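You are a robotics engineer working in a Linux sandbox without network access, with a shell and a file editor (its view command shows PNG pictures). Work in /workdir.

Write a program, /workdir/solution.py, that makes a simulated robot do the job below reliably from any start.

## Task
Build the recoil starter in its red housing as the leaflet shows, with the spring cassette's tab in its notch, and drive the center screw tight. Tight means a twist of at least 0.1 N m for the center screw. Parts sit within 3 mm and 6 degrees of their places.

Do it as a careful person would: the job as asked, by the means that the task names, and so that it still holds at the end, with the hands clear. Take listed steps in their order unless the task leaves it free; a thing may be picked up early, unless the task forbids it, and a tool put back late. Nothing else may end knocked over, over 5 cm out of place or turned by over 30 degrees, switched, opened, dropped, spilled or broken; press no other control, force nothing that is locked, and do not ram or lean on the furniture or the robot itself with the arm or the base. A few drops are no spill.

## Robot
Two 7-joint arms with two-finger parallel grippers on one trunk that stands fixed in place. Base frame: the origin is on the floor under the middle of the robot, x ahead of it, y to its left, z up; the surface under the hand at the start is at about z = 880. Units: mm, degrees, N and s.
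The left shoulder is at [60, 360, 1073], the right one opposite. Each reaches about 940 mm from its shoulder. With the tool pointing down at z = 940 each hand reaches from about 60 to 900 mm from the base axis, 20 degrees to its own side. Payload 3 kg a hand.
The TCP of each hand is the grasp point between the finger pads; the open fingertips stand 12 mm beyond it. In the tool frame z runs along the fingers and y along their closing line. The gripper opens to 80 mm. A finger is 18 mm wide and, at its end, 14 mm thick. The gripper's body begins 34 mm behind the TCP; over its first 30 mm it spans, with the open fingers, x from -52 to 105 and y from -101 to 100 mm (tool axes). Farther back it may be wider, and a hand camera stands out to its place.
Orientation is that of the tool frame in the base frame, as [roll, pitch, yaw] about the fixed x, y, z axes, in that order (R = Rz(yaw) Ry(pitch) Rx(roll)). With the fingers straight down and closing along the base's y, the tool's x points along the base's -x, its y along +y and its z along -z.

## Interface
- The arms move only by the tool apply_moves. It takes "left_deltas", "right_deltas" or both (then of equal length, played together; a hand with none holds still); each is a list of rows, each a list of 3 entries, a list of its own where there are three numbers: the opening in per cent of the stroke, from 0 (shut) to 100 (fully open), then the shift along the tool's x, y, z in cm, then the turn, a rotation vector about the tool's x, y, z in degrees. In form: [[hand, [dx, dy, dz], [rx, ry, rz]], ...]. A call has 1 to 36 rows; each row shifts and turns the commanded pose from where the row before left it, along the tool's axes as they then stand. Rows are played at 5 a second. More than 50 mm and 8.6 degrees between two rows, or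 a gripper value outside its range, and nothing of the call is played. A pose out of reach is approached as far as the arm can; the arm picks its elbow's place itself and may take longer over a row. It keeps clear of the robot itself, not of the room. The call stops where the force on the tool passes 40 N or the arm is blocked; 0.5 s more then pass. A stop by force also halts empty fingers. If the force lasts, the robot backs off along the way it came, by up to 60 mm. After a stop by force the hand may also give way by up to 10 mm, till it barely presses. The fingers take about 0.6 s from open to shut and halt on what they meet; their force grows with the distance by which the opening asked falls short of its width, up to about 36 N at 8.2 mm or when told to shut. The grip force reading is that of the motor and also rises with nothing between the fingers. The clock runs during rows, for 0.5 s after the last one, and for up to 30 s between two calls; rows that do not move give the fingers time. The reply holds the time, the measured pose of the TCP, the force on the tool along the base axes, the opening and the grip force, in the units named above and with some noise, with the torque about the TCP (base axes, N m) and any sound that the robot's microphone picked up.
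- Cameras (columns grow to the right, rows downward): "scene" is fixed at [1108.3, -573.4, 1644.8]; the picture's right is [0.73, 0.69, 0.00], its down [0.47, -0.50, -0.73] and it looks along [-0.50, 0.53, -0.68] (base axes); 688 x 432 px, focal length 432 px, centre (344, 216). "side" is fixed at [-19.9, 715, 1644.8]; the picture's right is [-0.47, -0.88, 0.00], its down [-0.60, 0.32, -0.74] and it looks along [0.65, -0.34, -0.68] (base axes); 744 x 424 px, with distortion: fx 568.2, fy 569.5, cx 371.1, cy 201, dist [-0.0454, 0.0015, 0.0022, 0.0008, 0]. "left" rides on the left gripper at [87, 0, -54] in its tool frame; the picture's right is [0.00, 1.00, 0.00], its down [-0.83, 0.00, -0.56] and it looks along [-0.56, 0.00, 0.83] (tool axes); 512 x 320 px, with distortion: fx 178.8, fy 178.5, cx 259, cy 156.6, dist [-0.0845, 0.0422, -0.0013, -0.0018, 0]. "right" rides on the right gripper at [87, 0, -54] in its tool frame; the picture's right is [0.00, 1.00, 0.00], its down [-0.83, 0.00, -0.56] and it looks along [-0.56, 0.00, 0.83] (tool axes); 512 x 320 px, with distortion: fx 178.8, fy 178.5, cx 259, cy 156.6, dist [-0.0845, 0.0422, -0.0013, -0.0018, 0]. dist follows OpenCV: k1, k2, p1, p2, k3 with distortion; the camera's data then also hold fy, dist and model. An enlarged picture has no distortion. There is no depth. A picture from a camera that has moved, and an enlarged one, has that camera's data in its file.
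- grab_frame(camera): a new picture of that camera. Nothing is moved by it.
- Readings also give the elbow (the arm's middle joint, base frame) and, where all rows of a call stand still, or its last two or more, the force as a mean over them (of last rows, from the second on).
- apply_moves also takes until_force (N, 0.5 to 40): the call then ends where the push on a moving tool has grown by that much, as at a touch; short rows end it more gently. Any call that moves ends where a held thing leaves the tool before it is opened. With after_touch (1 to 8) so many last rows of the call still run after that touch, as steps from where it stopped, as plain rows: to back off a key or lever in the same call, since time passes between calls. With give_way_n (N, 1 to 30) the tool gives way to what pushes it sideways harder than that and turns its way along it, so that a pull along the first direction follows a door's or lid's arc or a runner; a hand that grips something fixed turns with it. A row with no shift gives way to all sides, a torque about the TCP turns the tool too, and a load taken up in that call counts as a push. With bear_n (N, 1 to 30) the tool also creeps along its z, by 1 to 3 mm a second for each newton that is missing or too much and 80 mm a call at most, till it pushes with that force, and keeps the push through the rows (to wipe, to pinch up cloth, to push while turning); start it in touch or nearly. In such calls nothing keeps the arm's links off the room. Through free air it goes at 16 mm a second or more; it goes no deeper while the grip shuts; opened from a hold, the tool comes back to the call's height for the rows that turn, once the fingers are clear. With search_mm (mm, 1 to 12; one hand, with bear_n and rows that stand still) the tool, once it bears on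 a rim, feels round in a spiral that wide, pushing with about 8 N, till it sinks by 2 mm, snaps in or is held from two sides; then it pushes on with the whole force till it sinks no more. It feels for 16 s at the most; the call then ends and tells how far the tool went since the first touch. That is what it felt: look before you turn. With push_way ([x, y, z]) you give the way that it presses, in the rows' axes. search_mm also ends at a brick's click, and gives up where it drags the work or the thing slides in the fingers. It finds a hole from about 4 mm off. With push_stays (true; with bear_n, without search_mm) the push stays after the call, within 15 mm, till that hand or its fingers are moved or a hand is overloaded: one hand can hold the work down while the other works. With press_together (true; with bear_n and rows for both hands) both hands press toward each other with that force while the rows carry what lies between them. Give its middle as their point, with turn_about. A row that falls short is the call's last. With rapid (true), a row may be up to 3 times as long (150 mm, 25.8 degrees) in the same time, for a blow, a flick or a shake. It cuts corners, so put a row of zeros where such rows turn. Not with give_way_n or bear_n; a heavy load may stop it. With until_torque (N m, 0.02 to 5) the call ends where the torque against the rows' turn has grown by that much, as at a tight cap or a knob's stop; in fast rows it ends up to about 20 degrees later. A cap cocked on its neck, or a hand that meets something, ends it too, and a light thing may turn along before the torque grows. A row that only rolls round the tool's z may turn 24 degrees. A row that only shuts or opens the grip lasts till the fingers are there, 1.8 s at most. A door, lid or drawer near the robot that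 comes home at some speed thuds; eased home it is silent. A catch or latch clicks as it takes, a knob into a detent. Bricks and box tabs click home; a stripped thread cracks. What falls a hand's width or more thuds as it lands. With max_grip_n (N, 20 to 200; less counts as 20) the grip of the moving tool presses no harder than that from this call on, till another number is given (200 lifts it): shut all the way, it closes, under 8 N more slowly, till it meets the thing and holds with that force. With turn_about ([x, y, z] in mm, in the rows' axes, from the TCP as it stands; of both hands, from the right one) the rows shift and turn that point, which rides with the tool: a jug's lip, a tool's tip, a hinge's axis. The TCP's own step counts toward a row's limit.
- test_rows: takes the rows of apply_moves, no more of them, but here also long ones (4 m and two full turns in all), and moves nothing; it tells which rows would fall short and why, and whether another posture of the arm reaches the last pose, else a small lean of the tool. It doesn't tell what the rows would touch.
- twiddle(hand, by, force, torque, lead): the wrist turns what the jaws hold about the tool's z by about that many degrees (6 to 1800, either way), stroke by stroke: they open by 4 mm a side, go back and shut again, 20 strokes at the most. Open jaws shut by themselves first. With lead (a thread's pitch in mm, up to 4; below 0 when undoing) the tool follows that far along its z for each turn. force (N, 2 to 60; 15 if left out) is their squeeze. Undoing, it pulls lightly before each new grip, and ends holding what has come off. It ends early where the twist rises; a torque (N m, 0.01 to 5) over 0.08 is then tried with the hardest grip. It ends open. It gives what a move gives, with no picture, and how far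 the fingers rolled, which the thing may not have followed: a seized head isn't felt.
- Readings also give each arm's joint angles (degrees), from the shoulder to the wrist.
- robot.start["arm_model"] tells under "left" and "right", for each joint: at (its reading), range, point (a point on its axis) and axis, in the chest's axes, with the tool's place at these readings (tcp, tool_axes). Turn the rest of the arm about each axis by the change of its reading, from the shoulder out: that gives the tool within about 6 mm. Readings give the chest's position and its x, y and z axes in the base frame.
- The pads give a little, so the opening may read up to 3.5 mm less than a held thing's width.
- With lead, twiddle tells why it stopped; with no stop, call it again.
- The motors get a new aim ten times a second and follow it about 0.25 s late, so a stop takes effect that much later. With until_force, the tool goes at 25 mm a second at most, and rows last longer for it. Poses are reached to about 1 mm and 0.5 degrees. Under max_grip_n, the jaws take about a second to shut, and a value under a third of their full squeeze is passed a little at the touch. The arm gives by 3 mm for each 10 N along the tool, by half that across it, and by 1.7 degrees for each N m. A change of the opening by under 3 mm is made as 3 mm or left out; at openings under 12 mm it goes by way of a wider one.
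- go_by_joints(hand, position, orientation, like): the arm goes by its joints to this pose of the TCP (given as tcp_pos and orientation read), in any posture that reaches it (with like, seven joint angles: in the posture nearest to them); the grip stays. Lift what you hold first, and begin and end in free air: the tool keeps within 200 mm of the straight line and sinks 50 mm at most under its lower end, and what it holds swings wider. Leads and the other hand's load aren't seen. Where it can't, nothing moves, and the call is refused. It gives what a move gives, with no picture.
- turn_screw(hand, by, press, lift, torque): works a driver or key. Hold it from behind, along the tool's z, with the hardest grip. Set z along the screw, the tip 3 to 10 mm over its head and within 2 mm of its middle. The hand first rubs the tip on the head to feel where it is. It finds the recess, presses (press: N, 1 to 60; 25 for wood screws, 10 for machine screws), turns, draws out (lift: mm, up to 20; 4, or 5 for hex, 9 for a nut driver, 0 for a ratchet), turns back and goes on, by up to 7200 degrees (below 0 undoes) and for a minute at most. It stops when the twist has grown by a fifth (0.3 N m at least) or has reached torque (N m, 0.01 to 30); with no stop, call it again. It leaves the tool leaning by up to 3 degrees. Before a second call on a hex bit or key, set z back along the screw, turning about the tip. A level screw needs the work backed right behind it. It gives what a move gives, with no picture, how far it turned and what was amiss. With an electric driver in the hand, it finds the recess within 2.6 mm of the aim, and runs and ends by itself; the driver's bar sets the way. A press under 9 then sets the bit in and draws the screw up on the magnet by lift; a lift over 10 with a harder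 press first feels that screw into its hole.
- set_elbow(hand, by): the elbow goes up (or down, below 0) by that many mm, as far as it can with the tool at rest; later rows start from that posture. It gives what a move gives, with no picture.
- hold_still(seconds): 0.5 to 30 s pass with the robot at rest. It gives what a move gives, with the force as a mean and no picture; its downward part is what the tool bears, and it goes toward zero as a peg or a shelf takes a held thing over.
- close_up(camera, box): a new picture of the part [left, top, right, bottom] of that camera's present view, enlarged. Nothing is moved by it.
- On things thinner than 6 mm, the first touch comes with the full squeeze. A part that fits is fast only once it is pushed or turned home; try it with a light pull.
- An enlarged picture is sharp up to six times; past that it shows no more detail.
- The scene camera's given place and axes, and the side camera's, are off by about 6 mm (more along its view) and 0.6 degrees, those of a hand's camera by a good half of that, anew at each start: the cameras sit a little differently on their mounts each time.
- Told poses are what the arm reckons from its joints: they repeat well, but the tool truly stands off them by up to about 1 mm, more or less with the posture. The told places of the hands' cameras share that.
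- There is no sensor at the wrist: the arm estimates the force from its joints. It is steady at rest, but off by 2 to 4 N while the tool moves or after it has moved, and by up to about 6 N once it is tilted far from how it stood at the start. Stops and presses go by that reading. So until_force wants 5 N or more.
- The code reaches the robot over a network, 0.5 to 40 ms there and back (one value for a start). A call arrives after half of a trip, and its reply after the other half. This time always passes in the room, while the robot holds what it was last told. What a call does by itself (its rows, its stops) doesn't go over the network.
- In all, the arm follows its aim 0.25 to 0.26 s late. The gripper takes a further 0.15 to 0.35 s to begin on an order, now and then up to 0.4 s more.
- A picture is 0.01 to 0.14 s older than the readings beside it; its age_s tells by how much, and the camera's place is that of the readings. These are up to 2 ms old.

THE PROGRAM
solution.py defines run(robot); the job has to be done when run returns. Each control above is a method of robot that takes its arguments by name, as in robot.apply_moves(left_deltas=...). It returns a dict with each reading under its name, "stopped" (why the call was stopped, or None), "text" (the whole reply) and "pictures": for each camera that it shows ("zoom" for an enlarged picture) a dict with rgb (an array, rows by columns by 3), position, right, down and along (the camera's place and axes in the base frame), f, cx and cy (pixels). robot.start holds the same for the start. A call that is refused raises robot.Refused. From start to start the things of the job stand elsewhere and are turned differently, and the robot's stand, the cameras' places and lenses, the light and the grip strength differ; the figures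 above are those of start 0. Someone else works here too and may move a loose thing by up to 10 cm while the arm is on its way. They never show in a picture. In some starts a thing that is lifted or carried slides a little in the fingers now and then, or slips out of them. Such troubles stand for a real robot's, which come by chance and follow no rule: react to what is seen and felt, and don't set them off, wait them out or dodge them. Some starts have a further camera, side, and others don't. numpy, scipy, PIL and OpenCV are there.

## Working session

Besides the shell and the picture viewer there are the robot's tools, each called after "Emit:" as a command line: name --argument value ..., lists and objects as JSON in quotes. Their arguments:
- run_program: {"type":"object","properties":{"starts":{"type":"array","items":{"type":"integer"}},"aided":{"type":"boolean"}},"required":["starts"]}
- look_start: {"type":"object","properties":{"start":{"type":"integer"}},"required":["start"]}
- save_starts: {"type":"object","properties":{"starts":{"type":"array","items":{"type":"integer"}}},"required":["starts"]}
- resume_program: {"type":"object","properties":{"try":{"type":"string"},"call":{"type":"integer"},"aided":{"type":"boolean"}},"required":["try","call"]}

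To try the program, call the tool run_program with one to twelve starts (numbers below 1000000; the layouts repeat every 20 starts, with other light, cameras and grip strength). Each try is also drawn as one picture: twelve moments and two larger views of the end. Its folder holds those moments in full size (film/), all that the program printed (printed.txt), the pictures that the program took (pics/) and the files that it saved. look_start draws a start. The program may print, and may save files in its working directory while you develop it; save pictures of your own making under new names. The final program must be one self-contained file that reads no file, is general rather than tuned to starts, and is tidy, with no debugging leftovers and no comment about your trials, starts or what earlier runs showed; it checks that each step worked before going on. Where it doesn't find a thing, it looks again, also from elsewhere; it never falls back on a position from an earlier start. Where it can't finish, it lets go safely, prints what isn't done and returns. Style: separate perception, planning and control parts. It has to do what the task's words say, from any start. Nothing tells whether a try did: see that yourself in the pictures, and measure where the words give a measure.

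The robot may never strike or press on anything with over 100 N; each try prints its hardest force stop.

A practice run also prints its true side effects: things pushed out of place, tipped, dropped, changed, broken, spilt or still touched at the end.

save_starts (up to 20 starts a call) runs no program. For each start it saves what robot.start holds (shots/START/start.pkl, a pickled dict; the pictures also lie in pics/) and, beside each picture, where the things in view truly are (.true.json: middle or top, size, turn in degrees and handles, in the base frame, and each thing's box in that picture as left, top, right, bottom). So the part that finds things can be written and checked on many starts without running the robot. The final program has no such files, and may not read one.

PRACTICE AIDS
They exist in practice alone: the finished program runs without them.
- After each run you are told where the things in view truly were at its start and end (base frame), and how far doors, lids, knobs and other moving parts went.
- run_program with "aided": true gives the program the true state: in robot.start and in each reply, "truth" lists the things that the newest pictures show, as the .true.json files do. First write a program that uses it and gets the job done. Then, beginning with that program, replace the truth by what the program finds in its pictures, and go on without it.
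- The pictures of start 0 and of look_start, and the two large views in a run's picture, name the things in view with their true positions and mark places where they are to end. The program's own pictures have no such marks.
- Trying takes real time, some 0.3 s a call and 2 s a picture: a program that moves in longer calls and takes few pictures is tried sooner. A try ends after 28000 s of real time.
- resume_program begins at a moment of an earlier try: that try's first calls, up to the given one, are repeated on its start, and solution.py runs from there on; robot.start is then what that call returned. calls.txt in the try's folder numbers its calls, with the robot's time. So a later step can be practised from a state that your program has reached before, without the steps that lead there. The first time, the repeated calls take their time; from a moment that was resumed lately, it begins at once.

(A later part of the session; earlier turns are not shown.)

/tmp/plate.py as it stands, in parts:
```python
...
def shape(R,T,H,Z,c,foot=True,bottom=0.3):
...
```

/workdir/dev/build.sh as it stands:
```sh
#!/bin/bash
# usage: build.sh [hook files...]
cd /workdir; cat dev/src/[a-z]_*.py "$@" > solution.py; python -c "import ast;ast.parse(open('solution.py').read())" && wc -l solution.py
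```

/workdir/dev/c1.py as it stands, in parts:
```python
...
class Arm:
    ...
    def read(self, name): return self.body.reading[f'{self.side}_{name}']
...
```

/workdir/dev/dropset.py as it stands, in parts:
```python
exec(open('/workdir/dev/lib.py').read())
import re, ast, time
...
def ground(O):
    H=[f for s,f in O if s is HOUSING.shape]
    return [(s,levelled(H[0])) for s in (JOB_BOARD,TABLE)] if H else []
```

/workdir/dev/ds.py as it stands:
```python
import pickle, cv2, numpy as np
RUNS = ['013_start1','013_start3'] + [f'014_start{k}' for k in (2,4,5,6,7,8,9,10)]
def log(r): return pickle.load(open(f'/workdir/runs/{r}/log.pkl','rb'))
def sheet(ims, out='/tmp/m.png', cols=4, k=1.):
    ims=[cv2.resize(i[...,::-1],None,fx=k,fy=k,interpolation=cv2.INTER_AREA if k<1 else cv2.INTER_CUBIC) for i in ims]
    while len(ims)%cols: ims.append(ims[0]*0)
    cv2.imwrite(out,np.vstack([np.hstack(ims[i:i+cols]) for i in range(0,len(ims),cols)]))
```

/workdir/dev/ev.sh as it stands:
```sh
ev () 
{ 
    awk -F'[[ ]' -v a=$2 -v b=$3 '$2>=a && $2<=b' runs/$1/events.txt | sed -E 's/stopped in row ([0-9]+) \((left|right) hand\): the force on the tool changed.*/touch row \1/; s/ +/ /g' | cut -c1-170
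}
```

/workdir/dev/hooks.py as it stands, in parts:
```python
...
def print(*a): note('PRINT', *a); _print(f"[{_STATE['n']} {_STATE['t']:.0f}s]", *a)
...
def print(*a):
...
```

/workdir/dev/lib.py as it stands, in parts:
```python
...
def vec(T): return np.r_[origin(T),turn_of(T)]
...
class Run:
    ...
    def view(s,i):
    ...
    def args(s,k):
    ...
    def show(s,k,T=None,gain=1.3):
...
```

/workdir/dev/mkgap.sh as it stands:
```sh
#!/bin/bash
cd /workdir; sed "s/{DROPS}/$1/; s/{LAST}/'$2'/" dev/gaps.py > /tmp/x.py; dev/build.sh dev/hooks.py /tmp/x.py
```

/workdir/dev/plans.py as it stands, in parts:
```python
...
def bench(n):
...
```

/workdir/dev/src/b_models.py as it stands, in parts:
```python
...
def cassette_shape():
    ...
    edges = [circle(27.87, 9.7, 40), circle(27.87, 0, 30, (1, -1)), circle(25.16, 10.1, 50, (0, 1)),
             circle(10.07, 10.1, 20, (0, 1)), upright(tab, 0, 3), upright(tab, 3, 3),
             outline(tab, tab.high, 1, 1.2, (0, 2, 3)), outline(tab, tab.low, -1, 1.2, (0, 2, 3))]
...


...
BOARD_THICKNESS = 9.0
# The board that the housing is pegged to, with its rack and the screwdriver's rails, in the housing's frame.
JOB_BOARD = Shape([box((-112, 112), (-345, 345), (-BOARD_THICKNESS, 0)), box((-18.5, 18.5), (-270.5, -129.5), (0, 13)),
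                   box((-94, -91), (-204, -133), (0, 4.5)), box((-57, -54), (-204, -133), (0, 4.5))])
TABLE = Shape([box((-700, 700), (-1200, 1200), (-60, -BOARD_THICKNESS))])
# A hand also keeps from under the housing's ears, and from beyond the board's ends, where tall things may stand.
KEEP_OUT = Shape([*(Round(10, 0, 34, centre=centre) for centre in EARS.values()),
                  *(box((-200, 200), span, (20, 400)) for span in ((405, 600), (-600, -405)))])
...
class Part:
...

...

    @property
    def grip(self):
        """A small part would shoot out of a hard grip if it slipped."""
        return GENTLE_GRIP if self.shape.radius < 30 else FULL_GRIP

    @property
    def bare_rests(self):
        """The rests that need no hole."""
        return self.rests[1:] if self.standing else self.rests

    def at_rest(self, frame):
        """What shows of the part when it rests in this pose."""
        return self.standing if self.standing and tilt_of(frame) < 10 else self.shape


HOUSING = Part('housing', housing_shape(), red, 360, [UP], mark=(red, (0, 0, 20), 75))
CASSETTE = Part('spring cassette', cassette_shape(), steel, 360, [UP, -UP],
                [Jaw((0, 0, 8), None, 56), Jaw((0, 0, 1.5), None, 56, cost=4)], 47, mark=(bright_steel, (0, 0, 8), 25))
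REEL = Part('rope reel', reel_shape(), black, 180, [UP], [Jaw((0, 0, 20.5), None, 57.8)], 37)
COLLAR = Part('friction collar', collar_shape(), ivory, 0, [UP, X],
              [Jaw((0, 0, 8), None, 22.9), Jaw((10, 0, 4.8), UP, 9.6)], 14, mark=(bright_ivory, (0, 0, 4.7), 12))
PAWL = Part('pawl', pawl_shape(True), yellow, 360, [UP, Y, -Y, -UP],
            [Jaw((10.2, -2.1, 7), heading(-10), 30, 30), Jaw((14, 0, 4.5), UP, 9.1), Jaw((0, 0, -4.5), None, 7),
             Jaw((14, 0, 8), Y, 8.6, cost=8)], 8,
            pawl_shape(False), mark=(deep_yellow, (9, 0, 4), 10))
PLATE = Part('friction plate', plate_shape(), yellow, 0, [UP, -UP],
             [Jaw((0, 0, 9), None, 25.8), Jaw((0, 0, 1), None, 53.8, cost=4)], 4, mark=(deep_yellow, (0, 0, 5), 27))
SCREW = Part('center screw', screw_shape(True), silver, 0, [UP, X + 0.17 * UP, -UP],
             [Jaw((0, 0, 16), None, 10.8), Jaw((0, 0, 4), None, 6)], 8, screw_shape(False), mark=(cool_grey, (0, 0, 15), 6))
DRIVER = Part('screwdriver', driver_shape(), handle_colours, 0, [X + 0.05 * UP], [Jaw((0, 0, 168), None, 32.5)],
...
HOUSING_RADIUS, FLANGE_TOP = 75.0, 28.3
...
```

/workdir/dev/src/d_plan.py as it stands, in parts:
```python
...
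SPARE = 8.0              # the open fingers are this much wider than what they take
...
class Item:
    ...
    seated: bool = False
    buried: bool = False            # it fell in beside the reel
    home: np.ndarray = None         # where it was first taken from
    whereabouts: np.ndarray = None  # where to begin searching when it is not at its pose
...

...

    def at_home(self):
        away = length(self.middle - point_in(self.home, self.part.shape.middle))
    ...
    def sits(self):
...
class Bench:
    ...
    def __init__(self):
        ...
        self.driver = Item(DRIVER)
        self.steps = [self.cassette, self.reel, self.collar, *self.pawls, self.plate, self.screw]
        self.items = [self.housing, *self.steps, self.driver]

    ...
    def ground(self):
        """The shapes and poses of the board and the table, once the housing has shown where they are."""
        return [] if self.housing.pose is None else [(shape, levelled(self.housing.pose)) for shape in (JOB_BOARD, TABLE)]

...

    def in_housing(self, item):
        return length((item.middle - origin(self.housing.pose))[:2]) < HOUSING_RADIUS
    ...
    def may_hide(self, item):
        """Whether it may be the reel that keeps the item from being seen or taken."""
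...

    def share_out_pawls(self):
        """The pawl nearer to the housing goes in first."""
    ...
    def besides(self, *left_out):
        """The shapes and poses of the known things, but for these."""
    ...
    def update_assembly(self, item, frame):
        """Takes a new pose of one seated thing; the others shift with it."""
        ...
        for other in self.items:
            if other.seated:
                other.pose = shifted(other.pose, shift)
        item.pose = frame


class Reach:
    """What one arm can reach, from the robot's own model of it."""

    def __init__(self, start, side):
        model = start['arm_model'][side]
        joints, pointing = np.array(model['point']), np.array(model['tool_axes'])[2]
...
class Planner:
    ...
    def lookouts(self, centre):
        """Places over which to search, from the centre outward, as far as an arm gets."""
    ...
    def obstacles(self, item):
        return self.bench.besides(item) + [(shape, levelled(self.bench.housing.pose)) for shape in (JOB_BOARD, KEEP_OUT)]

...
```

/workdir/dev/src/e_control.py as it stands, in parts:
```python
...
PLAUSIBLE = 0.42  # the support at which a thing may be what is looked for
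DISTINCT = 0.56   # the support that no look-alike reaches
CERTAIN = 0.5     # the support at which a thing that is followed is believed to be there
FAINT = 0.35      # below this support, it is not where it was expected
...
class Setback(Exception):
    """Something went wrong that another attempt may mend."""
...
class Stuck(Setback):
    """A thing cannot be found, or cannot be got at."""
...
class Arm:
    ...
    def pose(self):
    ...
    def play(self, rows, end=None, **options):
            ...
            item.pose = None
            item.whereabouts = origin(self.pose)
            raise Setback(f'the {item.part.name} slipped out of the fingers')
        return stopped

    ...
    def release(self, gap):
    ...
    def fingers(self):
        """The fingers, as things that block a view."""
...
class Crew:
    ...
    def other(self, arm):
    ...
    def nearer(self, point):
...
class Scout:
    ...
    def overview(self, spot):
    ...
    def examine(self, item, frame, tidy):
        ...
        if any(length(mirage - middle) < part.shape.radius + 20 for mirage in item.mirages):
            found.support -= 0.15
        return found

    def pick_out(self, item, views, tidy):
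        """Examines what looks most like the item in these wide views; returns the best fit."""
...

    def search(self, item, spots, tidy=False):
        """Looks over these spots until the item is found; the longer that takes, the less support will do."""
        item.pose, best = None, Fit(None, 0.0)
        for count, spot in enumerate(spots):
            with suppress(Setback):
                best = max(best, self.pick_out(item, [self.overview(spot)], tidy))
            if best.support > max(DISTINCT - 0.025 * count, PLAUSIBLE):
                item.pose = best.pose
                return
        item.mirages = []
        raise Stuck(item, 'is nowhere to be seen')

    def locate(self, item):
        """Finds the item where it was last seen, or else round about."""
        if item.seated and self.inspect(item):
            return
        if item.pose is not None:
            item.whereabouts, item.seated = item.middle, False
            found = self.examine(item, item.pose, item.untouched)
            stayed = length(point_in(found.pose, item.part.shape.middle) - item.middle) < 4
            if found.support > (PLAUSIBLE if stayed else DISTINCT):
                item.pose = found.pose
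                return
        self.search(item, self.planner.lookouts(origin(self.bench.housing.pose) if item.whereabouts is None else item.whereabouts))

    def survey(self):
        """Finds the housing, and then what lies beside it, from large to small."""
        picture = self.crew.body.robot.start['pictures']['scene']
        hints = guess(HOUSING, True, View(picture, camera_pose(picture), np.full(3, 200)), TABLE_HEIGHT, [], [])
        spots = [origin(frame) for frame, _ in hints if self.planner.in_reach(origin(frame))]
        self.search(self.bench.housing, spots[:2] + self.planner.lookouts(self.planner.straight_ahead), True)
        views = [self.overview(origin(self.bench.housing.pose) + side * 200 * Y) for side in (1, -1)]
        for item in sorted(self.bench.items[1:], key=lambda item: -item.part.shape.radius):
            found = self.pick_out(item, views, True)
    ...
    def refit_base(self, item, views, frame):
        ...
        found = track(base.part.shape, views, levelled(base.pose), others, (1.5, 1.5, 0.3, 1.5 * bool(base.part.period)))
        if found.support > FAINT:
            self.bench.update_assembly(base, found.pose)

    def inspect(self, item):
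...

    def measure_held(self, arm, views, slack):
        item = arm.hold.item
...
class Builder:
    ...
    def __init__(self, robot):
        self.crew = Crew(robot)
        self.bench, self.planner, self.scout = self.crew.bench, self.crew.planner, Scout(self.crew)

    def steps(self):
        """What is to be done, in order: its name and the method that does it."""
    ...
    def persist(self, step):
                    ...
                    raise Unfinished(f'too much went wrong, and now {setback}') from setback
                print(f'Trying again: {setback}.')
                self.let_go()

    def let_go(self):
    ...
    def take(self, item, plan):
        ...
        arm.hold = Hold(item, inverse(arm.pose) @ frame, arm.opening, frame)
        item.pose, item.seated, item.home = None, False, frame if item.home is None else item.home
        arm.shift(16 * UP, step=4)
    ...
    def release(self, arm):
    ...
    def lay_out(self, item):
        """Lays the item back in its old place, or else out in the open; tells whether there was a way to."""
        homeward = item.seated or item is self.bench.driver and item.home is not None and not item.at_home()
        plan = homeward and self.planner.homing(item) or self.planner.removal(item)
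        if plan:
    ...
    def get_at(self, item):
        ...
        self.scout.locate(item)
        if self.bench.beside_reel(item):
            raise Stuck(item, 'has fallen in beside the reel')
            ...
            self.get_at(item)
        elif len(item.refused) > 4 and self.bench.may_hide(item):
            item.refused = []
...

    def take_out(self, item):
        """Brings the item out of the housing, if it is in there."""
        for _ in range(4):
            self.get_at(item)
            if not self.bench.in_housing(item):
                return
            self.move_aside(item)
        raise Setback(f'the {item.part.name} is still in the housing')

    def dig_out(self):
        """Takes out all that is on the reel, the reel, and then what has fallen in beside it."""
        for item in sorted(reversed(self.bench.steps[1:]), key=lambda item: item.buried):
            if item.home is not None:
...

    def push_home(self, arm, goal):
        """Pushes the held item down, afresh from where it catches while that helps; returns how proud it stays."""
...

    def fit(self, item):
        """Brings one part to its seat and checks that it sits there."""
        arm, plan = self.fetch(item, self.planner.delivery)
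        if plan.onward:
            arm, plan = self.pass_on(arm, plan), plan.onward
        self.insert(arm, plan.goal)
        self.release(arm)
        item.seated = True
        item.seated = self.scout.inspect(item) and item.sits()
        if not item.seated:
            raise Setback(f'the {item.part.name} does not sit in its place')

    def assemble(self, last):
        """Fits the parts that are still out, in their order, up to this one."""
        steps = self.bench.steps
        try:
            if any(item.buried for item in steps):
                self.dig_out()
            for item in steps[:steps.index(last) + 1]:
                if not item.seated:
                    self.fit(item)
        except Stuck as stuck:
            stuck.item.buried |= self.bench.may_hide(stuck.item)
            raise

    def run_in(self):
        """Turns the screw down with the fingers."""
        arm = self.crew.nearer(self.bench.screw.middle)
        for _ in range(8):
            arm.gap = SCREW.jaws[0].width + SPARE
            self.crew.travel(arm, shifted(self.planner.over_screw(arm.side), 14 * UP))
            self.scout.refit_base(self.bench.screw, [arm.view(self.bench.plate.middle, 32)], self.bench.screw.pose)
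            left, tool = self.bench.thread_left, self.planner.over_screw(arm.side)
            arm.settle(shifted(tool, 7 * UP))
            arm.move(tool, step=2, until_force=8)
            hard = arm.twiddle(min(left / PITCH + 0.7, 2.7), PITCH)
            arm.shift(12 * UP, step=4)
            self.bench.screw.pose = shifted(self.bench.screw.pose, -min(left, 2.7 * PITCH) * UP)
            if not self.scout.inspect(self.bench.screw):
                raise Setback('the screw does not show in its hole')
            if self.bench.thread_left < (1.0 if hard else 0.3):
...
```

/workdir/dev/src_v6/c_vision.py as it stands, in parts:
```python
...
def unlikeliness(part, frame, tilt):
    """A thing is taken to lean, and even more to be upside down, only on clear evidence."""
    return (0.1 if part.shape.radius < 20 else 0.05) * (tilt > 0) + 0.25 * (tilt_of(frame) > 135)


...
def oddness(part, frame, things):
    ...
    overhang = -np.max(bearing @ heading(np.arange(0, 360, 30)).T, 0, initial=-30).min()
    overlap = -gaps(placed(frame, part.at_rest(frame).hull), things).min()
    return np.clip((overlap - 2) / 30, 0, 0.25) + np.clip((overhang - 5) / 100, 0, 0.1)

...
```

```bash
cd /workdir && for k in "housing refit_base" "reel refit_base" "plate refit_base" "cassette inspect" "reel inspect" "collar inspect" "pawl\* inspect" "plate inspect" "screw\* inspect" "housing align"; do echo -n "$k: "; cat runs/0[2-4]*/events.txt | grep -oE "$k sup [0-9.]+" | awk '{print $NF}' | sort -n | awk '{a[NR]=$1} END{printf "n=%d low:", NR; for(i=1;i<=8;i++) printf " %s", a[i]; print " median", a[int(NR/2)]}'; done; grep -E "refit_base sup 0\.[0-5]" runs/0[2-4]*/events.txt | cut -c6-100 | head -20
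```

```text
housing refit_base: n=208 low: 0.25 0.26 0.28 0.28 0.29 0.29 0.29 0.29 median 0.93
reel refit_base: n=98 low: 0.35 0.45 0.45 0.61 0.67 0.72 0.74 0.74 median 0.83
plate refit_base: n=136 low: 0.63 0.64 0.64 0.66 0.66 0.67 0.67 0.68 median 0.79
cassette inspect: n=43 low: 0.75 0.75 0.76 0.77 0.78 0.78 0.79 0.80 median 0.84
reel inspect: n=39 low: 0.74 0.75 0.76 0.76 0.76 0.77 0.78 0.82 median 0.88
collar inspect: n=33 low: 0.57 0.71 0.73 0.74 0.76 0.76 0.77 0.77 median 0.81
pawl\* inspect: n=47 low: 0.73 0.87 0.87 0.89 0.89 0.91 0.92 0.93 median 0.98
plate inspect: n=21 low: 0.65 0.69 0.74 0.75 0.76 0.77 0.77 0.78 median 0.79
screw\* inspect: n=67 low: 0.65 0.67 0.69 0.70 0.70 0.71 0.71 0.71 median 0.80
housing align: n=500 low: 0.72 0.73 0.76 0.77 0.77 0.77 0.78 0.78 median 0.91
027_start100/events.txt:[346 496s]   #85 track housing refit_base sup 0.32 [765.7, -15.9, 896.0
027_start100/events.txt:[356 505s]   #87 track housing refit_base sup 0.32 [765.9, -16.2, 897.7
027_start100/events.txt:[361 509s]   #89 track housing refit_base sup 0.25 [768.4, -19.3, 888.7
027_start100/events.txt:[371 518s]   #91 track housing refit_base sup 0.30 [765.9, -13.1, 889.7
027_start100/events.txt:[381 527s]   #93 track housing refit_base sup 0.31 [763.4, -13.1, 893.4
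027_start100/events.txt:[419 582s]   #99 track housing refit_base sup 0.29 [766.3, -14.4, 895.1
027_start100/events.txt:[426 589s]   #101 track housing refit_base sup 0.34 [765.9, -15.0, 898.
027_start100/events.txt:[463 643s]   #107 track housing refit_base sup 0.28 [766.1, -15.6, 894.
027_start100/events.txt:[473 651s]   #109 track housing refit_base sup 0.33 [769.9, -12.5, 895.
027_start100/events.txt:[483 660s]   #111 track housing refit_base sup 0.32 [769.7, -13.7, 895.
027_start100/events.txt:[489 665s]   #113 track housing refit_base sup 0.34 [767.0, -17.6, 899.
027_start100/events.txt:[499 674s]   #115 track housing refit_base sup 0.35 [765.8, -17.1, 894.
027_start100/events.txt:[541 733s]   #121 track housing refit_base sup 0.30 [769.4, -16.5, 898.
027_start100/events.txt:[550 741s]   #123 track housing refit_base sup 0.29 [764.4, -13.7, 894.
027_start100/events.txt:[556 746s]   #125 track housing refit_base sup 0.26 [767.8, -19.0, 888.
027_start100/events.txt:[566 754s]   #127 track housing refit_base sup 0.32 [764.4, -15.0, 895.
027_start100/events.txt:[605 806s]   #133 track housing refit_base sup 0.29 [765.7, -15.1, 896.
027_start100/events.txt:[612 812s]   #135 track housing refit_base sup 0.29 [765.0, -15.3, 893.
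027_start100/events.txt:[621 820s]   #137 track housing refit_base sup 0.28 [767.9, -19.3, 888.
027_start100/events.txt:[631 829s]   #139 track housing refit_base sup 0.30 [765.3, -16.0, 893.
```

```bash
cd /workdir && cat > /tmp/ed.py <<'EOF'
import sys; sys.path.insert(0,'/workdir/dev'); from edit import *
# ---- models / vision: nothing lies inside the board or the table
between('b', "# The board that the housing is pegged to", "# A hand also keeps", '''# The board that the housing is pegged to, the rack and the screwdriver's rails on it, and the table, in the housing's frame.
BOARD = Shape([box((-112, 112), (-345, 345), (-BOARD_THICKNESS, 0))])
RACKS = Shape([box((-18.5, 18.5), (-270.5, -129.5), (0, 13)),
               box((-94, -91), (-204, -133), (0, 4.5)), box((-57, -54), (-204, -133), (0, 4.5))])
TABLE = Shape([box((-700, 700), (-1200, 1200), (-60, -BOARD_THICKNESS))])
''')
sub('c', """    overlap = -gaps(placed(frame, part.at_rest(frame).hull), things).min()
""", """    without_holes = [thing for thing in things if thing[0] in (BOARD, TABLE)]
    overlap = -min(gaps(placed(frame, part.at_rest(frame).hull), things).min(), gaps(hull, without_holes).min())
""")
sub('d', "for shape in (JOB_BOARD, TABLE)]", "for shape in (BOARD, RACKS, TABLE)]")
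sub('d', "for shape in (JOB_BOARD, KEEP_OUT)]", "for shape in (BOARD, RACKS, KEEP_OUT)]")
# ---- planning
sub('d', """    buried: bool = False            # it fell in beside the reel
""", """    doubtful: bool = False          # a look-alike would have shown as well
    buried: bool = False            # it fell in beside the reel
""")
sub('d', """    def at_home(self):""", '''    def forget_if_doubtful(self):
        if self.pose is not None and self.doubtful:
            self.mirages.append(self.middle)
            self.pose = None

    def at_home(self):''')
sub('d', """        self.steps = [self.cassette, self.reel, self.collar, *self.pawls, self.plate, self.screw]
""", """        self.layers = [[self.cassette], [self.reel], [self.collar, *self.pawls], [self.plate], [self.screw]]
        self.steps = sum(self.layers, [])
""")
between('d', "    def in_housing(self, item):", "    def share_out_pawls(self):", '''    @property
    def exposed(self):
        """The seated parts that others do not cover."""
        covered = [self.cassette] * self.reel.seated + [self.collar, *self.pawls] * self.plate.seated
        return [item for item in self.steps if item.seated and item not in covered]

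    def above(self, item):
        """The parts that go in over this one, topmost first."""
        index = [item in layer for layer in self.layers].index(True)
        return sum(self.layers[index + 1:], [])[::-1]

    def may_be_inside(self, item):
        """Whether the item has been handled and is not known to be out of the housing."""
        return item.home is not None and (item.pose is None or length((item.middle - origin(self.housing.pose))[:2]) < HOUSING_RADIUS)

    def beside_reel(self, item, frame):
        """Whether the item in this pose lies in the gap round the reel, too deep for the fingers."""
        if not self.reel.seated or item in self.layers[0] + self.layers[1]:
            return False
        points = placed(inverse(self.housing.pose) @ frame, item.part.shape.hull)
        return (length(points.mean(0)[:2]) < HOUSING_RADIUS - 4
                and points[:, 2].min() < FLANGE_TOP - 4 and points[:, 2].max() < FLANGE_TOP + 6)

    def is_twin(self, item, frame):
        """Whether another part of the item's kind is known to be at this pose."""
        middle = point_in(frame, item.part.shape.middle)
        return any(length(point_in(other, shape.middle) - middle) < 8 for shape, other in self.besides(item) if shape is item.part.shape)

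''')
sub('d', """            if other.seated:
                other.pose = shifted(other.pose, shift)
        item.pose = frame
""", '''            if other.seated:
                other.pose = shifted(other.pose, shift)
        item.pose = frame

    def move_board(self, frame):
        """Takes a new pose of the housing; all on the board goes with it."""
        change = frame @ inverse(self.housing.pose)
        for item in self.items:
            item.pose, item.home = (None if old is None else change @ old for old in (item.pose, item.home))
''')
# ---- control
sub('e', """            item.whereabouts = origin(self.pose)
            raise""", """            item.whereabouts = origin(self.pose)
            self.grip(self.opening + SPARE)
            raise""")
sub('e', """            found.support -= 0.15
        return found
""", """            found.support -= 0.15
        found.support += 0.15 * self.bench.beside_reel(item, found.pose) - self.bench.is_twin(item, found.pose)
        return found
""")
between('e', "    def search(self, item, spots, tidy=False):", "    def survey(self):", '''    def search(self, item, spots, tidy=False):
        """Looks over these spots until the item is found.

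        The longer that takes, the less support will do; but a sighting far from where the item was lost counts less.
        """
        item.pose, best = None, Fit(None, 0.0)
        for count, spot in enumerate(spots):
            with suppress(Setback):
                found = self.pick_out(item, [self.overview(spot)], tidy)
                if found.pose is not None and item.whereabouts is not None:
                    found.support -= np.clip((length((origin(found.pose) - item.whereabouts)[:2]) - 150) / 1500, 0, 0.1)
                best = max(best, found)
            if best.support > max(DISTINCT - 0.025 * count, PLAUSIBLE):
                item.pose, item.doubtful = best.pose, best.support < DISTINCT
                return
        item.mirages = []
        raise Stuck(item, 'is nowhere to be seen')

    def locate(self, item):
        """Finds the item where it was last seen, or else round about."""
        if item.seated and self.confirm(item):
            return
        if item.pose is not None:
            if not item.doubtful:
                item.whereabouts = item.middle
            found = self.examine(item, item.pose, item.untouched)
            stayed = length(point_in(found.pose, item.part.shape.middle) - item.middle) < 4
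            if found.support > (PLAUSIBLE if stayed else DISTINCT):
                item.pose = found.pose
                return
        self.search(item, self.planner.lookouts(origin(self.bench.housing.pose) if item.whereabouts is None else item.whereabouts))

''')
sub('e', """        if found.support > FAINT:
            self.bench.update_assembly(base, found.pose)
""", """        if found.support < CERTAIN:
            raise Setback(f'the {base.part.name} is no longer where it was')
        self.bench.update_assembly(base, found.pose)
""")
sub('e', """    def measure_held(self, arm, views, slack):""", '''    def confirm(self, item):
        """Looks whether the item sits in its place."""
        item.seated = True
        try:
            item.seated = self.inspect(item) and item.sits()
        except Setback:
            item.seated = False
        return item.seated

    def recheck(self):
        """After a mishap, looks whether the housing is where it was, and whether all that shows in it still sits."""
        housing = self.bench.housing
        found = self.examine(housing, housing.pose, True)
        if found.support > DISTINCT and sum(difference(found.pose, housing.pose)) > 3:
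            self.bench.move_board(found.pose)
        for item in self.bench.exposed:
            self.confirm(item)

    def measure_held(self, arm, views, slack):''')
sub('e', """        self.bench, self.planner, self.scout = self.crew.bench, self.crew.planner, Scout(self.crew)
""", """        self.bench, self.planner, self.scout = self.crew.bench, self.crew.planner, Scout(self.crew)
        self.shaken = False
""")
sub('e', "item.pose, item.seated, item.home = None, False, frame if item.home is None else item.home",
 "item.pose, item.seated, item.doubtful = None, False, False\n        item.home = frame if item.home is None else item.home")
sub('e', """        homeward = item.seated or item is self.bench.driver and item.home is not None and not item.at_home()
""", """        homeward = item.home is not None and not item.at_home() and (item.part.standing is None or tilt_of(item.pose) < 10)
""")
sub('e', "self.bench.beside_reel(item):", "self.bench.beside_reel(item, item.pose):")
sub('e', "len(item.refused) > 4 and self.bench.may_hide(item):", "len(item.refused) > 4:")
between('e', "    def take_out(self, item):", "    def push_home(self, arm, goal):", '''    def take_out(self, item):
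        """Brings the item out of the housing, if it is in there."""
        for _ in range(4):
            if self.bench.may_be_inside(item):
                self.get_at(item)
            if not self.bench.may_be_inside(item):
                item.buried = False
                return
            self.move_aside(item)
        raise Setback(f'the {item.part.name} is still in the housing')

''')
between('e', "    def fit(self, item):", "    def run_in(self):", '''    def fit(self, item):
        """Brings one part to its seat, after clearing what is in its way, and checks that it sits there."""
        for cover in self.bench.above(item):
            self.take_out(cover)
        if item.pose is not None and item.sits() and self.scout.confirm(item):
            return
        arm, plan = self.fetch(item, self.planner.delivery)
        if plan.onward:
            arm, plan = self.pass_on(arm, plan), plan.onward
        self.insert(arm, plan.goal)
        self.release(arm)
        if not self.scout.confirm(item):
            raise Setback(f'the {item.part.name} does not sit in its place')

    def dig_out(self):
        """Takes out all that is on the reel, the reel, and then what has fallen in beside it."""
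        for item in sorted(self.bench.above(self.bench.cassette), key=lambda item: item.buried):
            self.take_out(item)

    def assemble(self, last):
        """Fits the parts that do not sit yet, in their order, up to this one."""
        steps = self.bench.steps
        try:
            if self.shaken:
                self.scout.recheck()
                self.shaken = any(item.home is not None and not item.seated for item in steps)
            if any(item.buried for item in steps):
                self.dig_out()
            for item in steps[:steps.index(last) + 1]:
                if not item.seated:
                    self.fit(item)
        except Stuck as stuck:
            stuck.item.forget_if_doubtful()
            stuck.item.buried |= self.bench.reel.seated and self.bench.may_be_inside(stuck.item)
            raise

''')
sub('e', """                print(f'Trying again: {setback}.')
""", """                print(f'Trying again: {setback}.')
                self.shaken = True
""")
EOF
python /tmp/ed.py; grep -n "JOB_BOARD" dev/*.py dev/src/* | cut -c1-80; sed -i 's/(JOB_BOARD,TABLE)/(BOARD,RACKS,TABLE)/' dev/dropset.py
```

```text
dev/dropset.py:26:    return [(s,levelled(H[0])) for s in (JOB_BOARD,TABLE)] if 
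dev/fall.py:35:    things=b.besides(it)+[(JOB_BOARD,b.housing.pose)]
```

```bash
cd /workdir && cat > /tmp/ed.py <<'EOF'
import sys; sys.path.insert(0,'/workdir/dev'); from edit import *
sub('e', """        arm = self.crew.nearer(self.bench.screw.middle)
        for _ in range(8):
""", """        if not self.bench.screw.seated:
            self.assemble(self.bench.screw)
        arm = self.crew.nearer(self.bench.screw.middle)
        for _ in range(8):
""")
sub('e', """            if not self.scout.inspect(self.bench.screw):
                raise""", """            self.bench.screw.seated = self.scout.inspect(self.bench.screw)
            if not self.bench.screw.seated:
                raise""")
EOF
python /tmp/ed.py; grep -nE "#[0-9]+ (track|identify) spring cassette (measure_held|close_on|examine)" runs/041_start111/events.txt | cut -c1-175 | head -12; grep -n "def circle" -A14 dev/src/a_geometry.py
```

```text
14:[41 56s]   #3 identify spring cassette examine sup 0.71 [787.9, 272.2, 889.1, -0.0, -0.1, 54.8] d [-0.8 -0.2  0.1  0.  -0.1 -0. ] 0.5s
31:[67 90s]   #9 identify spring cassette examine sup 0.68 [787.9, 271.9, 889.2, -0.0, 0.0, 54.8] d [-0.1 -0.3  0.  -0.   0.1  0. ] 0.5s
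33:[70 96s]   #10 track spring cassette close_on sup 0.81 [787.7, 272.0, 889.2, -0.2, 0.0, 54.7] d [-0.2  0.1  0.  -0.1 -0.  -0.1] 0.1s
40:[86 117s]   #11 identify spring cassette examine sup 0.19 [827.1, 79.7, 914.2, 137.8, 25.6, -39.7] d [  20.2   12.3  -18.6 -139.6    1.4   99. ] 4.8s
41:[90 127s]   #12 identify spring cassette examine sup 0.67 [762.4, 7.5, 922.0, 123.4, 17.1, 12.4] d [  -7.     8.6   14.3 -118.2   59.9 -121.5] 1.9s
43:[93 133s]   #13 track spring cassette close_on sup 0.97 [762.5, 7.9, 922.5, 123.1, 18.5, 11.6] d [ 0.1  0.3  0.5 -0.4  1.   0.8] 0.1s
47:[107 151s]   #14 track spring cassette measure_held sup 0.87 [541.2, -7.4, 996.0, 63.5, -3.1, 3.4] d [-1.3 -6.9 -2.1 -6.9 -1.  -4.6] 0.1s
48:[111 157s]   #15 track spring cassette close_on sup 0.46 [540.2, -7.9, 996.2, 63.6, -3.8, 4.2] d [-1.  -0.5  0.2  0.1 -1.   0.3] 0.1s
66:[134 191s]   #16 identify spring cassette examine sup 0.69 [501.4, 46.3, 889.4, 151.2, 97.5, 0.2] d [  0.5   1.    6.4  75.2 163.4   0. ] 1.9s
70:[137 198s]   #17 track spring cassette close_on sup 0.80 [501.1, 46.7, 889.8, 150.8, 98.1, 0.6] d [-0.3  0.4  0.4  0.2 -0.2  0.5] 0.1s
85:[150 215s]   #18 identify spring cassette examine sup 0.72 [501.3, 46.0, 889.8, 151.8, 96.5, 0.1] d [  1.3  -1.7   4.1  71.8 164.9   0. ] 1.9s
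89:[153 222s]   #19 track spring cassette close_on sup 0.85 [501.3, 46.3, 889.8, 151.4, 97.2, 0.5] d [-0.1  0.3  0.   0.2 -0.2  0.5] 0.1s
190:def circle(radius, z, count, faces=(1, 1), centre=(0, 0), arc=(0, 360)):
191-    """Edge samples on a circle.
192-
193-    A sample is its point, its tangent and the normals of the two faces that
194-    meet there.  The faces are given as: outward (1), inward (-1) or no wall
195-    (0), and upward (1) or downward (-1).
196-    """
197-    outward = heading(arc[0] + (np.arange(count) + 0.5) / count * (arc[1] - arc[0]))
198-    points = outward * radius + [*centre, z]
199-    return np.stack([points, np.cross(UP, outward), faces[0] * outward, faces[1] * UP + 0 * outward], 1)
200-
201-
202-def line(start, end, count, first=UP, second=UP):
203-    """Edge samples on a straight edge between faces with these normals."""
204-    start, end = np.array(start, float), np.array(end, float)
```

```bash
cd /workdir && cat > /tmp/v.py <<'EOF'
exec(open('/workdir/dev/lib.py').read())
r = Run('041_start111')
ims = r.show(13) + r.show(14) + r.show(15) + r.show(17)
sheet(ims, cols=2)
for k in (17, 19):
    what, V, fr, O = r.args(k); T = r.fits[k]['pose']; v = V[0]
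    for z in (0, 0.6):
        prof = []
        for rad in np.arange(6, 13, 0.5):
            p = v.pixels(placed(T, heading(np.arange(0, 360, 10)) * rad + z * UP))
            prof.append(int(np.median(v.lookup(v.rgb, p).mean(1))))
        print(k, z, prof)
EOF
OMP_NUM_THREADS=1 python /tmp/v.py
```

```text
17 0 [34, 36, 37, 39, 54, 80, 96, 130, 143, 168, 165, 163, 164, 164]
17 0.6 [35, 38, 38, 38, 44, 85, 115, 132, 135, 145, 158, 165, 164, 164]
19 0 [38, 39, 44, 44, 63, 91, 100, 142, 160, 182, 181, 178, 179, 178]
19 0.6 [41, 42, 44, 44, 46, 93, 131, 147, 148, 161, 177, 183, 178, 179]
```

View /tmp/m.png

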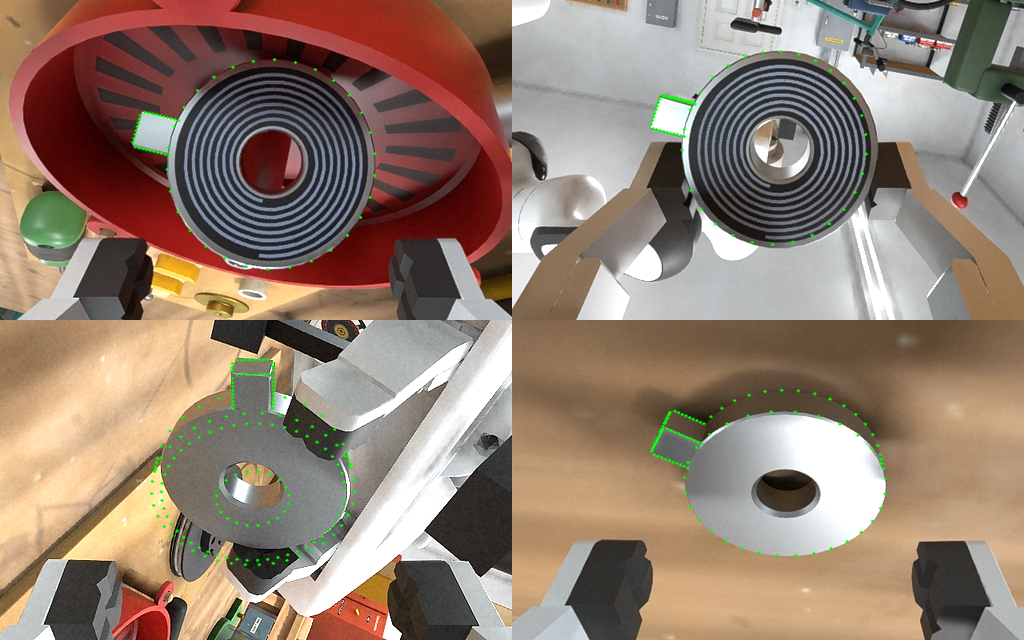

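```bash
cd /workdir && cat > /tmp/ed.py <<'EOF'
import sys; sys.path.insert(0,'/workdir/dev'); from edit import *
sub('c', """    return (0.1 if part.shape.radius < 20 else 0.05) * (tilt > 0) + 0.25 * (tilt_of(frame) > 135)
""", """    only_flat = all(abs(rest[2]) == 1 for rest in part.rests)
    return (0.1 if part.shape.radius < 20 else 0.05) * (tilt > 0) + 0.25 * (tilt_of(frame) > (90 if only_flat else 135))
""")
sub('b', "circle(10.07, 10.1, 20, (0, 1)), upright(tab, 0, 3)", "circle(10.07, 10.1, 20, (0, 1)), circle(9.8, 0, 20, (0, -1)), upright(tab, 0, 3)")
EOF
python /tmp/ed.py; cat > /tmp/v.py <<'EOF'
exec(open('/workdir/dev/dropset.py').read())
for name, ks in (('041_start111', (12, 16, 18)), ('044_start116', (114, 85, 80))):
    r = Run(name)
    for k in ks:
        part, V, fr, O = r.args(k)
        f = identify(part, False, V, fr, O, ground(O))
        print(name, k, round(r.fits[k]['support'], 2), round(float(tilt_of(r.fits[k]['pose']))), '->', round(f.support, 2), vec(f.pose), round(float(tilt_of(f.pose))))
r = Run('044_start117')
for k in (105, 110, 87, 45, 40):
    part, V, fr, O = r.args(k)
    f = identify(part, False, V, fr, O, ground(O))
    print(k, round(r.fits[k]['support'], 2), '->', round(f.support, 2), vec(f.pose), round(float(tilt_of(f.pose))))
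EOF
OMP_NUM_THREADS=1 python /tmp/v.py
```

```text
041_start111 12 0.67 124 -> 0.64 [764.2    0.45 917.2  -55.8   -7.37  14.57] 56
041_start111 16 0.69 180 -> 0.69 [501.42  46.4  889.44 151.27  97.38   0.17] 180
041_start111 18 0.72 180 -> 0.72 [501.36  45.99 889.83 151.89  96.41   0.14] 180
044_start116 114 0.63 0 -> 0.83 [538.5    8.5  888.52 162.57 -76.97  -0.14] 180
044_start116 85 0.83 180 -> 0.83 [537.86   8.73 888.95 162.57 -76.88  -0.14] 180
044_start116 80 0.52 180 -> 0.52 [ 754.76   39.35  902.12   60.01 -169.67   -0.25] 180
105 0.44 -> 0.25 [667.18 267.63 895.1   66.32 -59.37  78.56] 80
110 0.44 -> 0.28 [ 678.71  250.05  905.36   -0.11 -124.04   -0.06] 124
87 0.41 -> 0.41 [733.3  -72.97 896.24  -0.01  -0.01   0.  ] 0
45 0.44 -> 0.44 [897.45 378.51 888.49  -0.     0.01  89.02] 0
40 0.42 -> 0.42 [ 733.31   31.81  908.96  -30.88  -35.89 -138.61] 36
```

```bash
cd /workdir && dev/mkgap.sh "{'pawl':1, 'center screw':1}" "the center screw"
```

```text
2400 solution.py
```

Emit:
run_program --starts '[116,117]' --aided true

```text
start 116: the program ran to its end; ended at 1263 s after 852 calls; force stops 0; side effects: none; picture: runs/045_start116/film.png
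truly, at the start (base frame, mm): spring cassette middle [785.0, 268.0, 894.0], turned -35.0 degrees; rope reel middle [768.0, 162.0, 902.0], turned -70.0 degrees; starter pawl middle [772.0, -172.0, 902.0], turned -90.0 degrees; starter pawl middle [772.0, -220.0, 902.0], turned -90.0 degrees; friction collar middle [838.0, -210.0, 894.0], turned -90.0 degrees; friction plate middle [840.0, -300.0, 894.0], turned -90.0 degrees; center screw middle [768.0, -270.0, 902.0], turned -90.0 degrees; cross screwdriver middle [694.0, -248.0, 904.0], turned -90.0 degrees; starter job board middle [768.0, -20.0, 903.0], turned -90.0 degrees; starter housing middle [777.0, -1.0, 915.0], turned -90.0 degrees
truly, at the end (base frame, mm): spring cassette middle [764.0, -21.0, 899.0], turned -91.0 degrees; rope reel middle [769.0, 162.0, 902.0], turned 110.0 degrees; starter pawl middle [772.0, -172.0, 902.0], turned -90.0 degrees; starter pawl middle [762.0, -83.0, 902.0], turned -101.0 degrees; friction collar middle [809.0, -140.0, 894.0], turned 46.0 degrees; friction plate middle [840.0, -300.0, 894.0], turned -90.0 degrees; cross screwdriver middle [694.0, -248.0, 904.0], turned -90.0 degrees; starter leaflet middle [662.0, 635.0, 1013.0], turned -70.0 degrees; maple block middle [770.0, -590.0, 915.0], turned 100.0 degrees; starter job board middle [768.0, -20.0, 903.0], turned -90.0 degrees; starter housing middle [778.0, -1.0, 915.0], turned -90.0 degrees
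truly, parts that move: measuring drawer slides from 0 (shut) to 352 (open) mm: 0 at the start, 0 to 0 on the way, 0 at the end; spanners drawer slides from 0 (shut) to 352 (open) mm: 0 at the start, 0 to 0 on the way, 0 at the end; tire inflator pressure dial turns from 0 (shut) to 120 (open) degrees: 0 at the start, 0 to 0 on the way, 0 at the end; tire inflator start button slides from 0 (shut) to 4 (open) mm: -0 at the start, -0 to -0 on the way, -0 at the end; locks drawer slides from 0 (shut) to 352 (open) mm: 0 at the start, 0 to 0 on the way, 0 at the end
[108 154s] Trying again: the spring cassette does not sit in its place.
[202 281s] Trying again: the friction collar is no longer where it was.
[238 322s] Trying again: the friction collar slipped out of the fingers.
[417 550s] Trying again: the pawl is nowhere to be seen.
[565 773s] Trying again: the pawl is no longer where it was.
[629 881s] Trying again: the pawl is nowhere to be seen.
[683 976s] Trying again: the pawl is nowhere to be seen.
[735 1068s] Trying again: the pawl is no longer where it was.
[795 1167s] Trying again: the pawl is nowhere to be seen.
[851 1261s] STOPPED too much went wrong, and now the pawl is nowhere to be seen

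start 117: the program ran to its end; ended at 803 s after 522 calls; force stops 0; side effects: none; picture: runs/045_start117/film.png
truly, at the start (base frame, mm): spring cassette middle [785.0, 268.0, 894.0], turned -35.0 degrees; rope reel middle [768.0, 162.0, 902.0], turned -70.0 degrees; starter pawl middle [772.0, -172.0, 902.0], turned -90.0 degrees; starter pawl middle [772.0, -220.0, 902.0], turned -90.0 degrees; friction collar middle [838.0, -210.0, 894.0], turned -90.0 degrees; friction plate middle [840.0, -300.0, 894.0], turned -90.0 degrees; center screw middle [768.0, -270.0, 902.0], turned -90.0 degrees; starter housing middle [777.0, -1.0, 915.0], turned -90.0 degrees; starter job board middle [768.0, -20.0, 903.0], turned -90.0 degrees; cross screwdriver middle [694.0, -248.0, 904.0], turned -90.0 degrees; tire inflator pressure dial middle [922.0, 5.0, 940.0], turned to 0.0 degrees (shut 0.0, open 120.0); tire inflator start button middle [929.0, -50.0, 928.0], slid to -0.0 (shut 0.0, open 4.0)
truly, at the end (base frame, mm): spring cassette middle [764.0, -20.0, 899.0], turned -91.0 degrees; rope reel middle [768.0, 162.0, 902.0], turned -69.0 degrees; starter pawl middle [772.0, -171.0, 902.0], turned -89.0 degrees; starter pawl middle [824.0, -56.0, 902.0], turned -36.0 degrees; friction collar middle [836.0, -210.0, 894.0], turned 159.0 degrees; friction plate middle [840.0, -300.0, 894.0], turned -90.0 degrees; center screw middle [768.0, -270.0, 902.0], turned -90.0 degrees; cross screwdriver middle [694.0, -248.0, 904.0], turned -90.0 degrees; starter leaflet middle [662.0, 607.0, 1013.0], turned -55.0 degrees; maple block middle [770.0, -590.0, 915.0], turned 100.0 degrees; starter job board middle [768.0, -20.0, 903.0], turned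 -90.0 degrees; starter housing middle [777.0, -1.0, 915.0], turned -90.0 degrees
truly, parts that move: tire inflator pressure dial turns from 0 (shut) to 120 (open) degrees: 0 at the start, 0 to 0 on the way, 0 at the end; tire inflator start button slides from 0 (shut) to 4 (open) mm: -0 at the start, -0 to -0 on the way, -0 at the end; measuring drawer slides from 0 (shut) to 352 (open) mm: 0 at the start, 0 to 0 on the way, 0 at the end; spanners drawer slides from 0 (shut) to 352 (open) mm: 0 at the start, 0 to 0 on the way, 0 at the end; locks drawer slides from 0 (shut) to 352 (open) mm: 0 at the start, 0 to 0 on the way, 0 at the end
[324 471s] Trying again: the pawl is nowhere to be seen.
[479 715s] Trying again: the pawl cannot be taken as it lies.
[493 739s] Trying again: the pawl cannot be taken as it lies.
[507 765s] Trying again: the pawl cannot be taken as it lies.
[521 789s] STOPPED too much went wrong, and now the pawl cannot be taken as it lies
```

```bash
cd /workdir && . dev/ev.sh; grep -h DROPPED runs/045_*/events.txt; ev 045_start117 240 500 | grep -E "identify pawl|REMOVAL|NUDGE|PRINT" | sed -E 's/ d \[.*//; s/identify pawl examine//' | cut -c1-75 | paste - - | head -20; echo; ev 045_start116 290 640 | grep -E "pawl (examine|close_on)|REMOVAL|NUDGE|PRINT" | sed -E 's/ d \[.*//; s/identify pawl examine//' | cut -c1-75 | paste - - | head -24; grep -h "SITS spring cassette False" runs/04[45]_start116/events.txt
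```

```text
[358 468s] DROPPED pawl 230 [([767.0, -1.0, 927.0], 89.0, 0), ([762.0, -83.0, 902.0], -101.0, 180)]
[241 324s] DROPPED pawl 284 [([768.0, -1.0, 927.0], 90.0, 0), ([822.0, -55.0, 902.0], -43.0, 180)]
[241 324s] PRINT Trying again: (dropped on purpose).	[269 352s] #52  sup 0.82 [777.8, -1.0, 927.2, -0.1, -0.0, 179.3]
[273 361s] #53  sup 0.30 [817.3, -289.2, 896.2, -0.0, 0.0, 36.1]	[279 375s] #54  sup 0.31 [824.8, -284.5, 897.9, -0.0, 0.0, -3.9]
[289 397s] #55  sup 0.22 [835.7, -310.4, 886.7, 0.0, -0.0, 88.5]	[293 407s] #56  sup 0.16 [831.2, -289.9, 889.8, 9.3, 38.0, -63.4]
[299 419s] #57  sup 0.24 [843.4, -305.6, 884.0, -27.9, -86.8, 67.2]	[316 450s] #58  sup 0.31 [901.6, 381.6, 886.7, 89.9, 5.2, 0.8]
[320 459s] #59  sup 0.36 [902.0, 369.0, 889.5, 0.0, -0.0, -0.1]	[324 471s] PRINT Trying again: the pawl is nowhere to be seen.
[445 643s] #84  sup 0.27 [818.4, -289.6, 895.1, 0.0, -0.0, 33.7]	[451 655s] #85  sup 0.24 [833.6, -307.6, 886.0, 0.0, -0.0, 67.6]
[459 678s] #86  sup 0.61 [828.7, -47.6, 903.6, 72.6, -164.7, -0.2]	[459 678s] REMOVAL pawl None 2.9s
[459 678s] NUDGE pawl ('right', 0, [35.0, 18.3, -4.4, 0.1, -0.1, 107.6], 'c	[479 715s] #87  sup 0.57 [829.2, -47.9, 903.4, 82.2, -160.0, -0.2]
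[479 715s] REMOVAL pawl None 2.8s	[479 715s] NUDGE pawl None 4.9s
[479 715s] PRINT Trying again: the pawl cannot be taken as it lies.	[493 739s] #92  sup 0.52 [829.5, -48.4, 903.4, 82.0, -160.2, -0.3]
[493 739s] REMOVAL pawl None 3.1s	[493 739s] NUDGE pawl None 5.5s
[493 739s] PRINT Trying again: the pawl cannot be taken as it lies.	

[301 393s] #64  sup 0.86 [762.8, -172.3, 901.6, -0.0, -0.0, -0.2]	[333 438s] #72  sup 0.86 [762.5, -220.3, 901.7, -0.0, -0.0, -0.2]
[358 468s] PRINT Trying again: (dropped on purpose).	[390 501s] #85  sup 0.18 [827.9, -291.7, 890.1, 8.8, 36.8, -38.7]
[413 539s] #86  sup 0.41 [897.6, 378.6, 887.8, -0.0, -0.0, 88.0]	[417 550s] PRINT Trying again: the pawl is nowhere to be seen.
[538 720s] #112  sup 0.42 [771.6, -85.4, 903.0, 17.3, 179.1, 0.2]	[546 733s] #113  sup 0.21 [827.7, -290.9, 890.3, 11.4, 38.8, -40.7]
[554 752s] #114  sup 0.40 [772.4, -86.0, 902.7, 17.2, 179.1, 0.3]	[562 764s] REMOVAL pawl ('right', np.float64(9.0), [1.9, 9.4, -13.2, 0.1, 0
[565 773s] #115 track pawl close_on sup 0.08 [766.3, -82.5, 903.8, -17.6, -	[565 773s] PRINT Trying again: the pawl is no longer where it was.
[580 788s] #120  sup 0.40 [771.3, -85.3, 903.1, 17.3, 179.1, 0.2]	[586 797s] #121  sup 0.39 [772.1, -85.9, 902.6, 17.0, 179.2, 0.3]
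[594 809s] #122  sup 0.22 [829.0, -290.1, 890.3, 5.1, 38.2, -59.2]	[602 828s] #123  sup 0.37 [746.5, -77.2, 913.7, 41.9, 21.4, 161.0]
[612 847s] #124  sup 0.31 [671.4, -189.6, 903.9, 39.7, -74.1, 88.7]	[625 869s] #125  sup 0.41 [897.9, 379.1, 888.2, -0.0, 0.0, 89.3]
[629 881s] PRINT Trying again: the pawl is nowhere to be seen.	
[111 158s] SITS spring cassette False [-1.1, 0.1, 2.2, -1.1, 3.8, 4.7]
[61 78s] SITS spring cassette False [19.8, 292.4, -5.6, 0.1, -0.1, 54.9]
[108 154s] SITS spring cassette False [-0.6, 0.1, 2.2, 1.7, 3.5, -5.7]
[112 158s] SITS spring cassette False [-0.6, 0.1, 2.2, 1.7, 3.5, -5.7]
```

```bash
cd /workdir && cat > /tmp/v.py <<'EOF'
exec(open('/workdir/dev/lib.py').read())
r = Run('045_start117'); q = Run('045_start116')
ims = r.show(86) + q.show(112) + q.show(115)
i = [k for k, e in enumerate(r.views) if 'overview' in e['tags'] and 241 < e['n'] < 270][0]
ims.append(r.view(i).rgb.astype(np.uint8))
sheet(ims, cols=2)
EOF
OMP_NUM_THREADS=1 python /tmp/v.py
```

```text
(no output)
```

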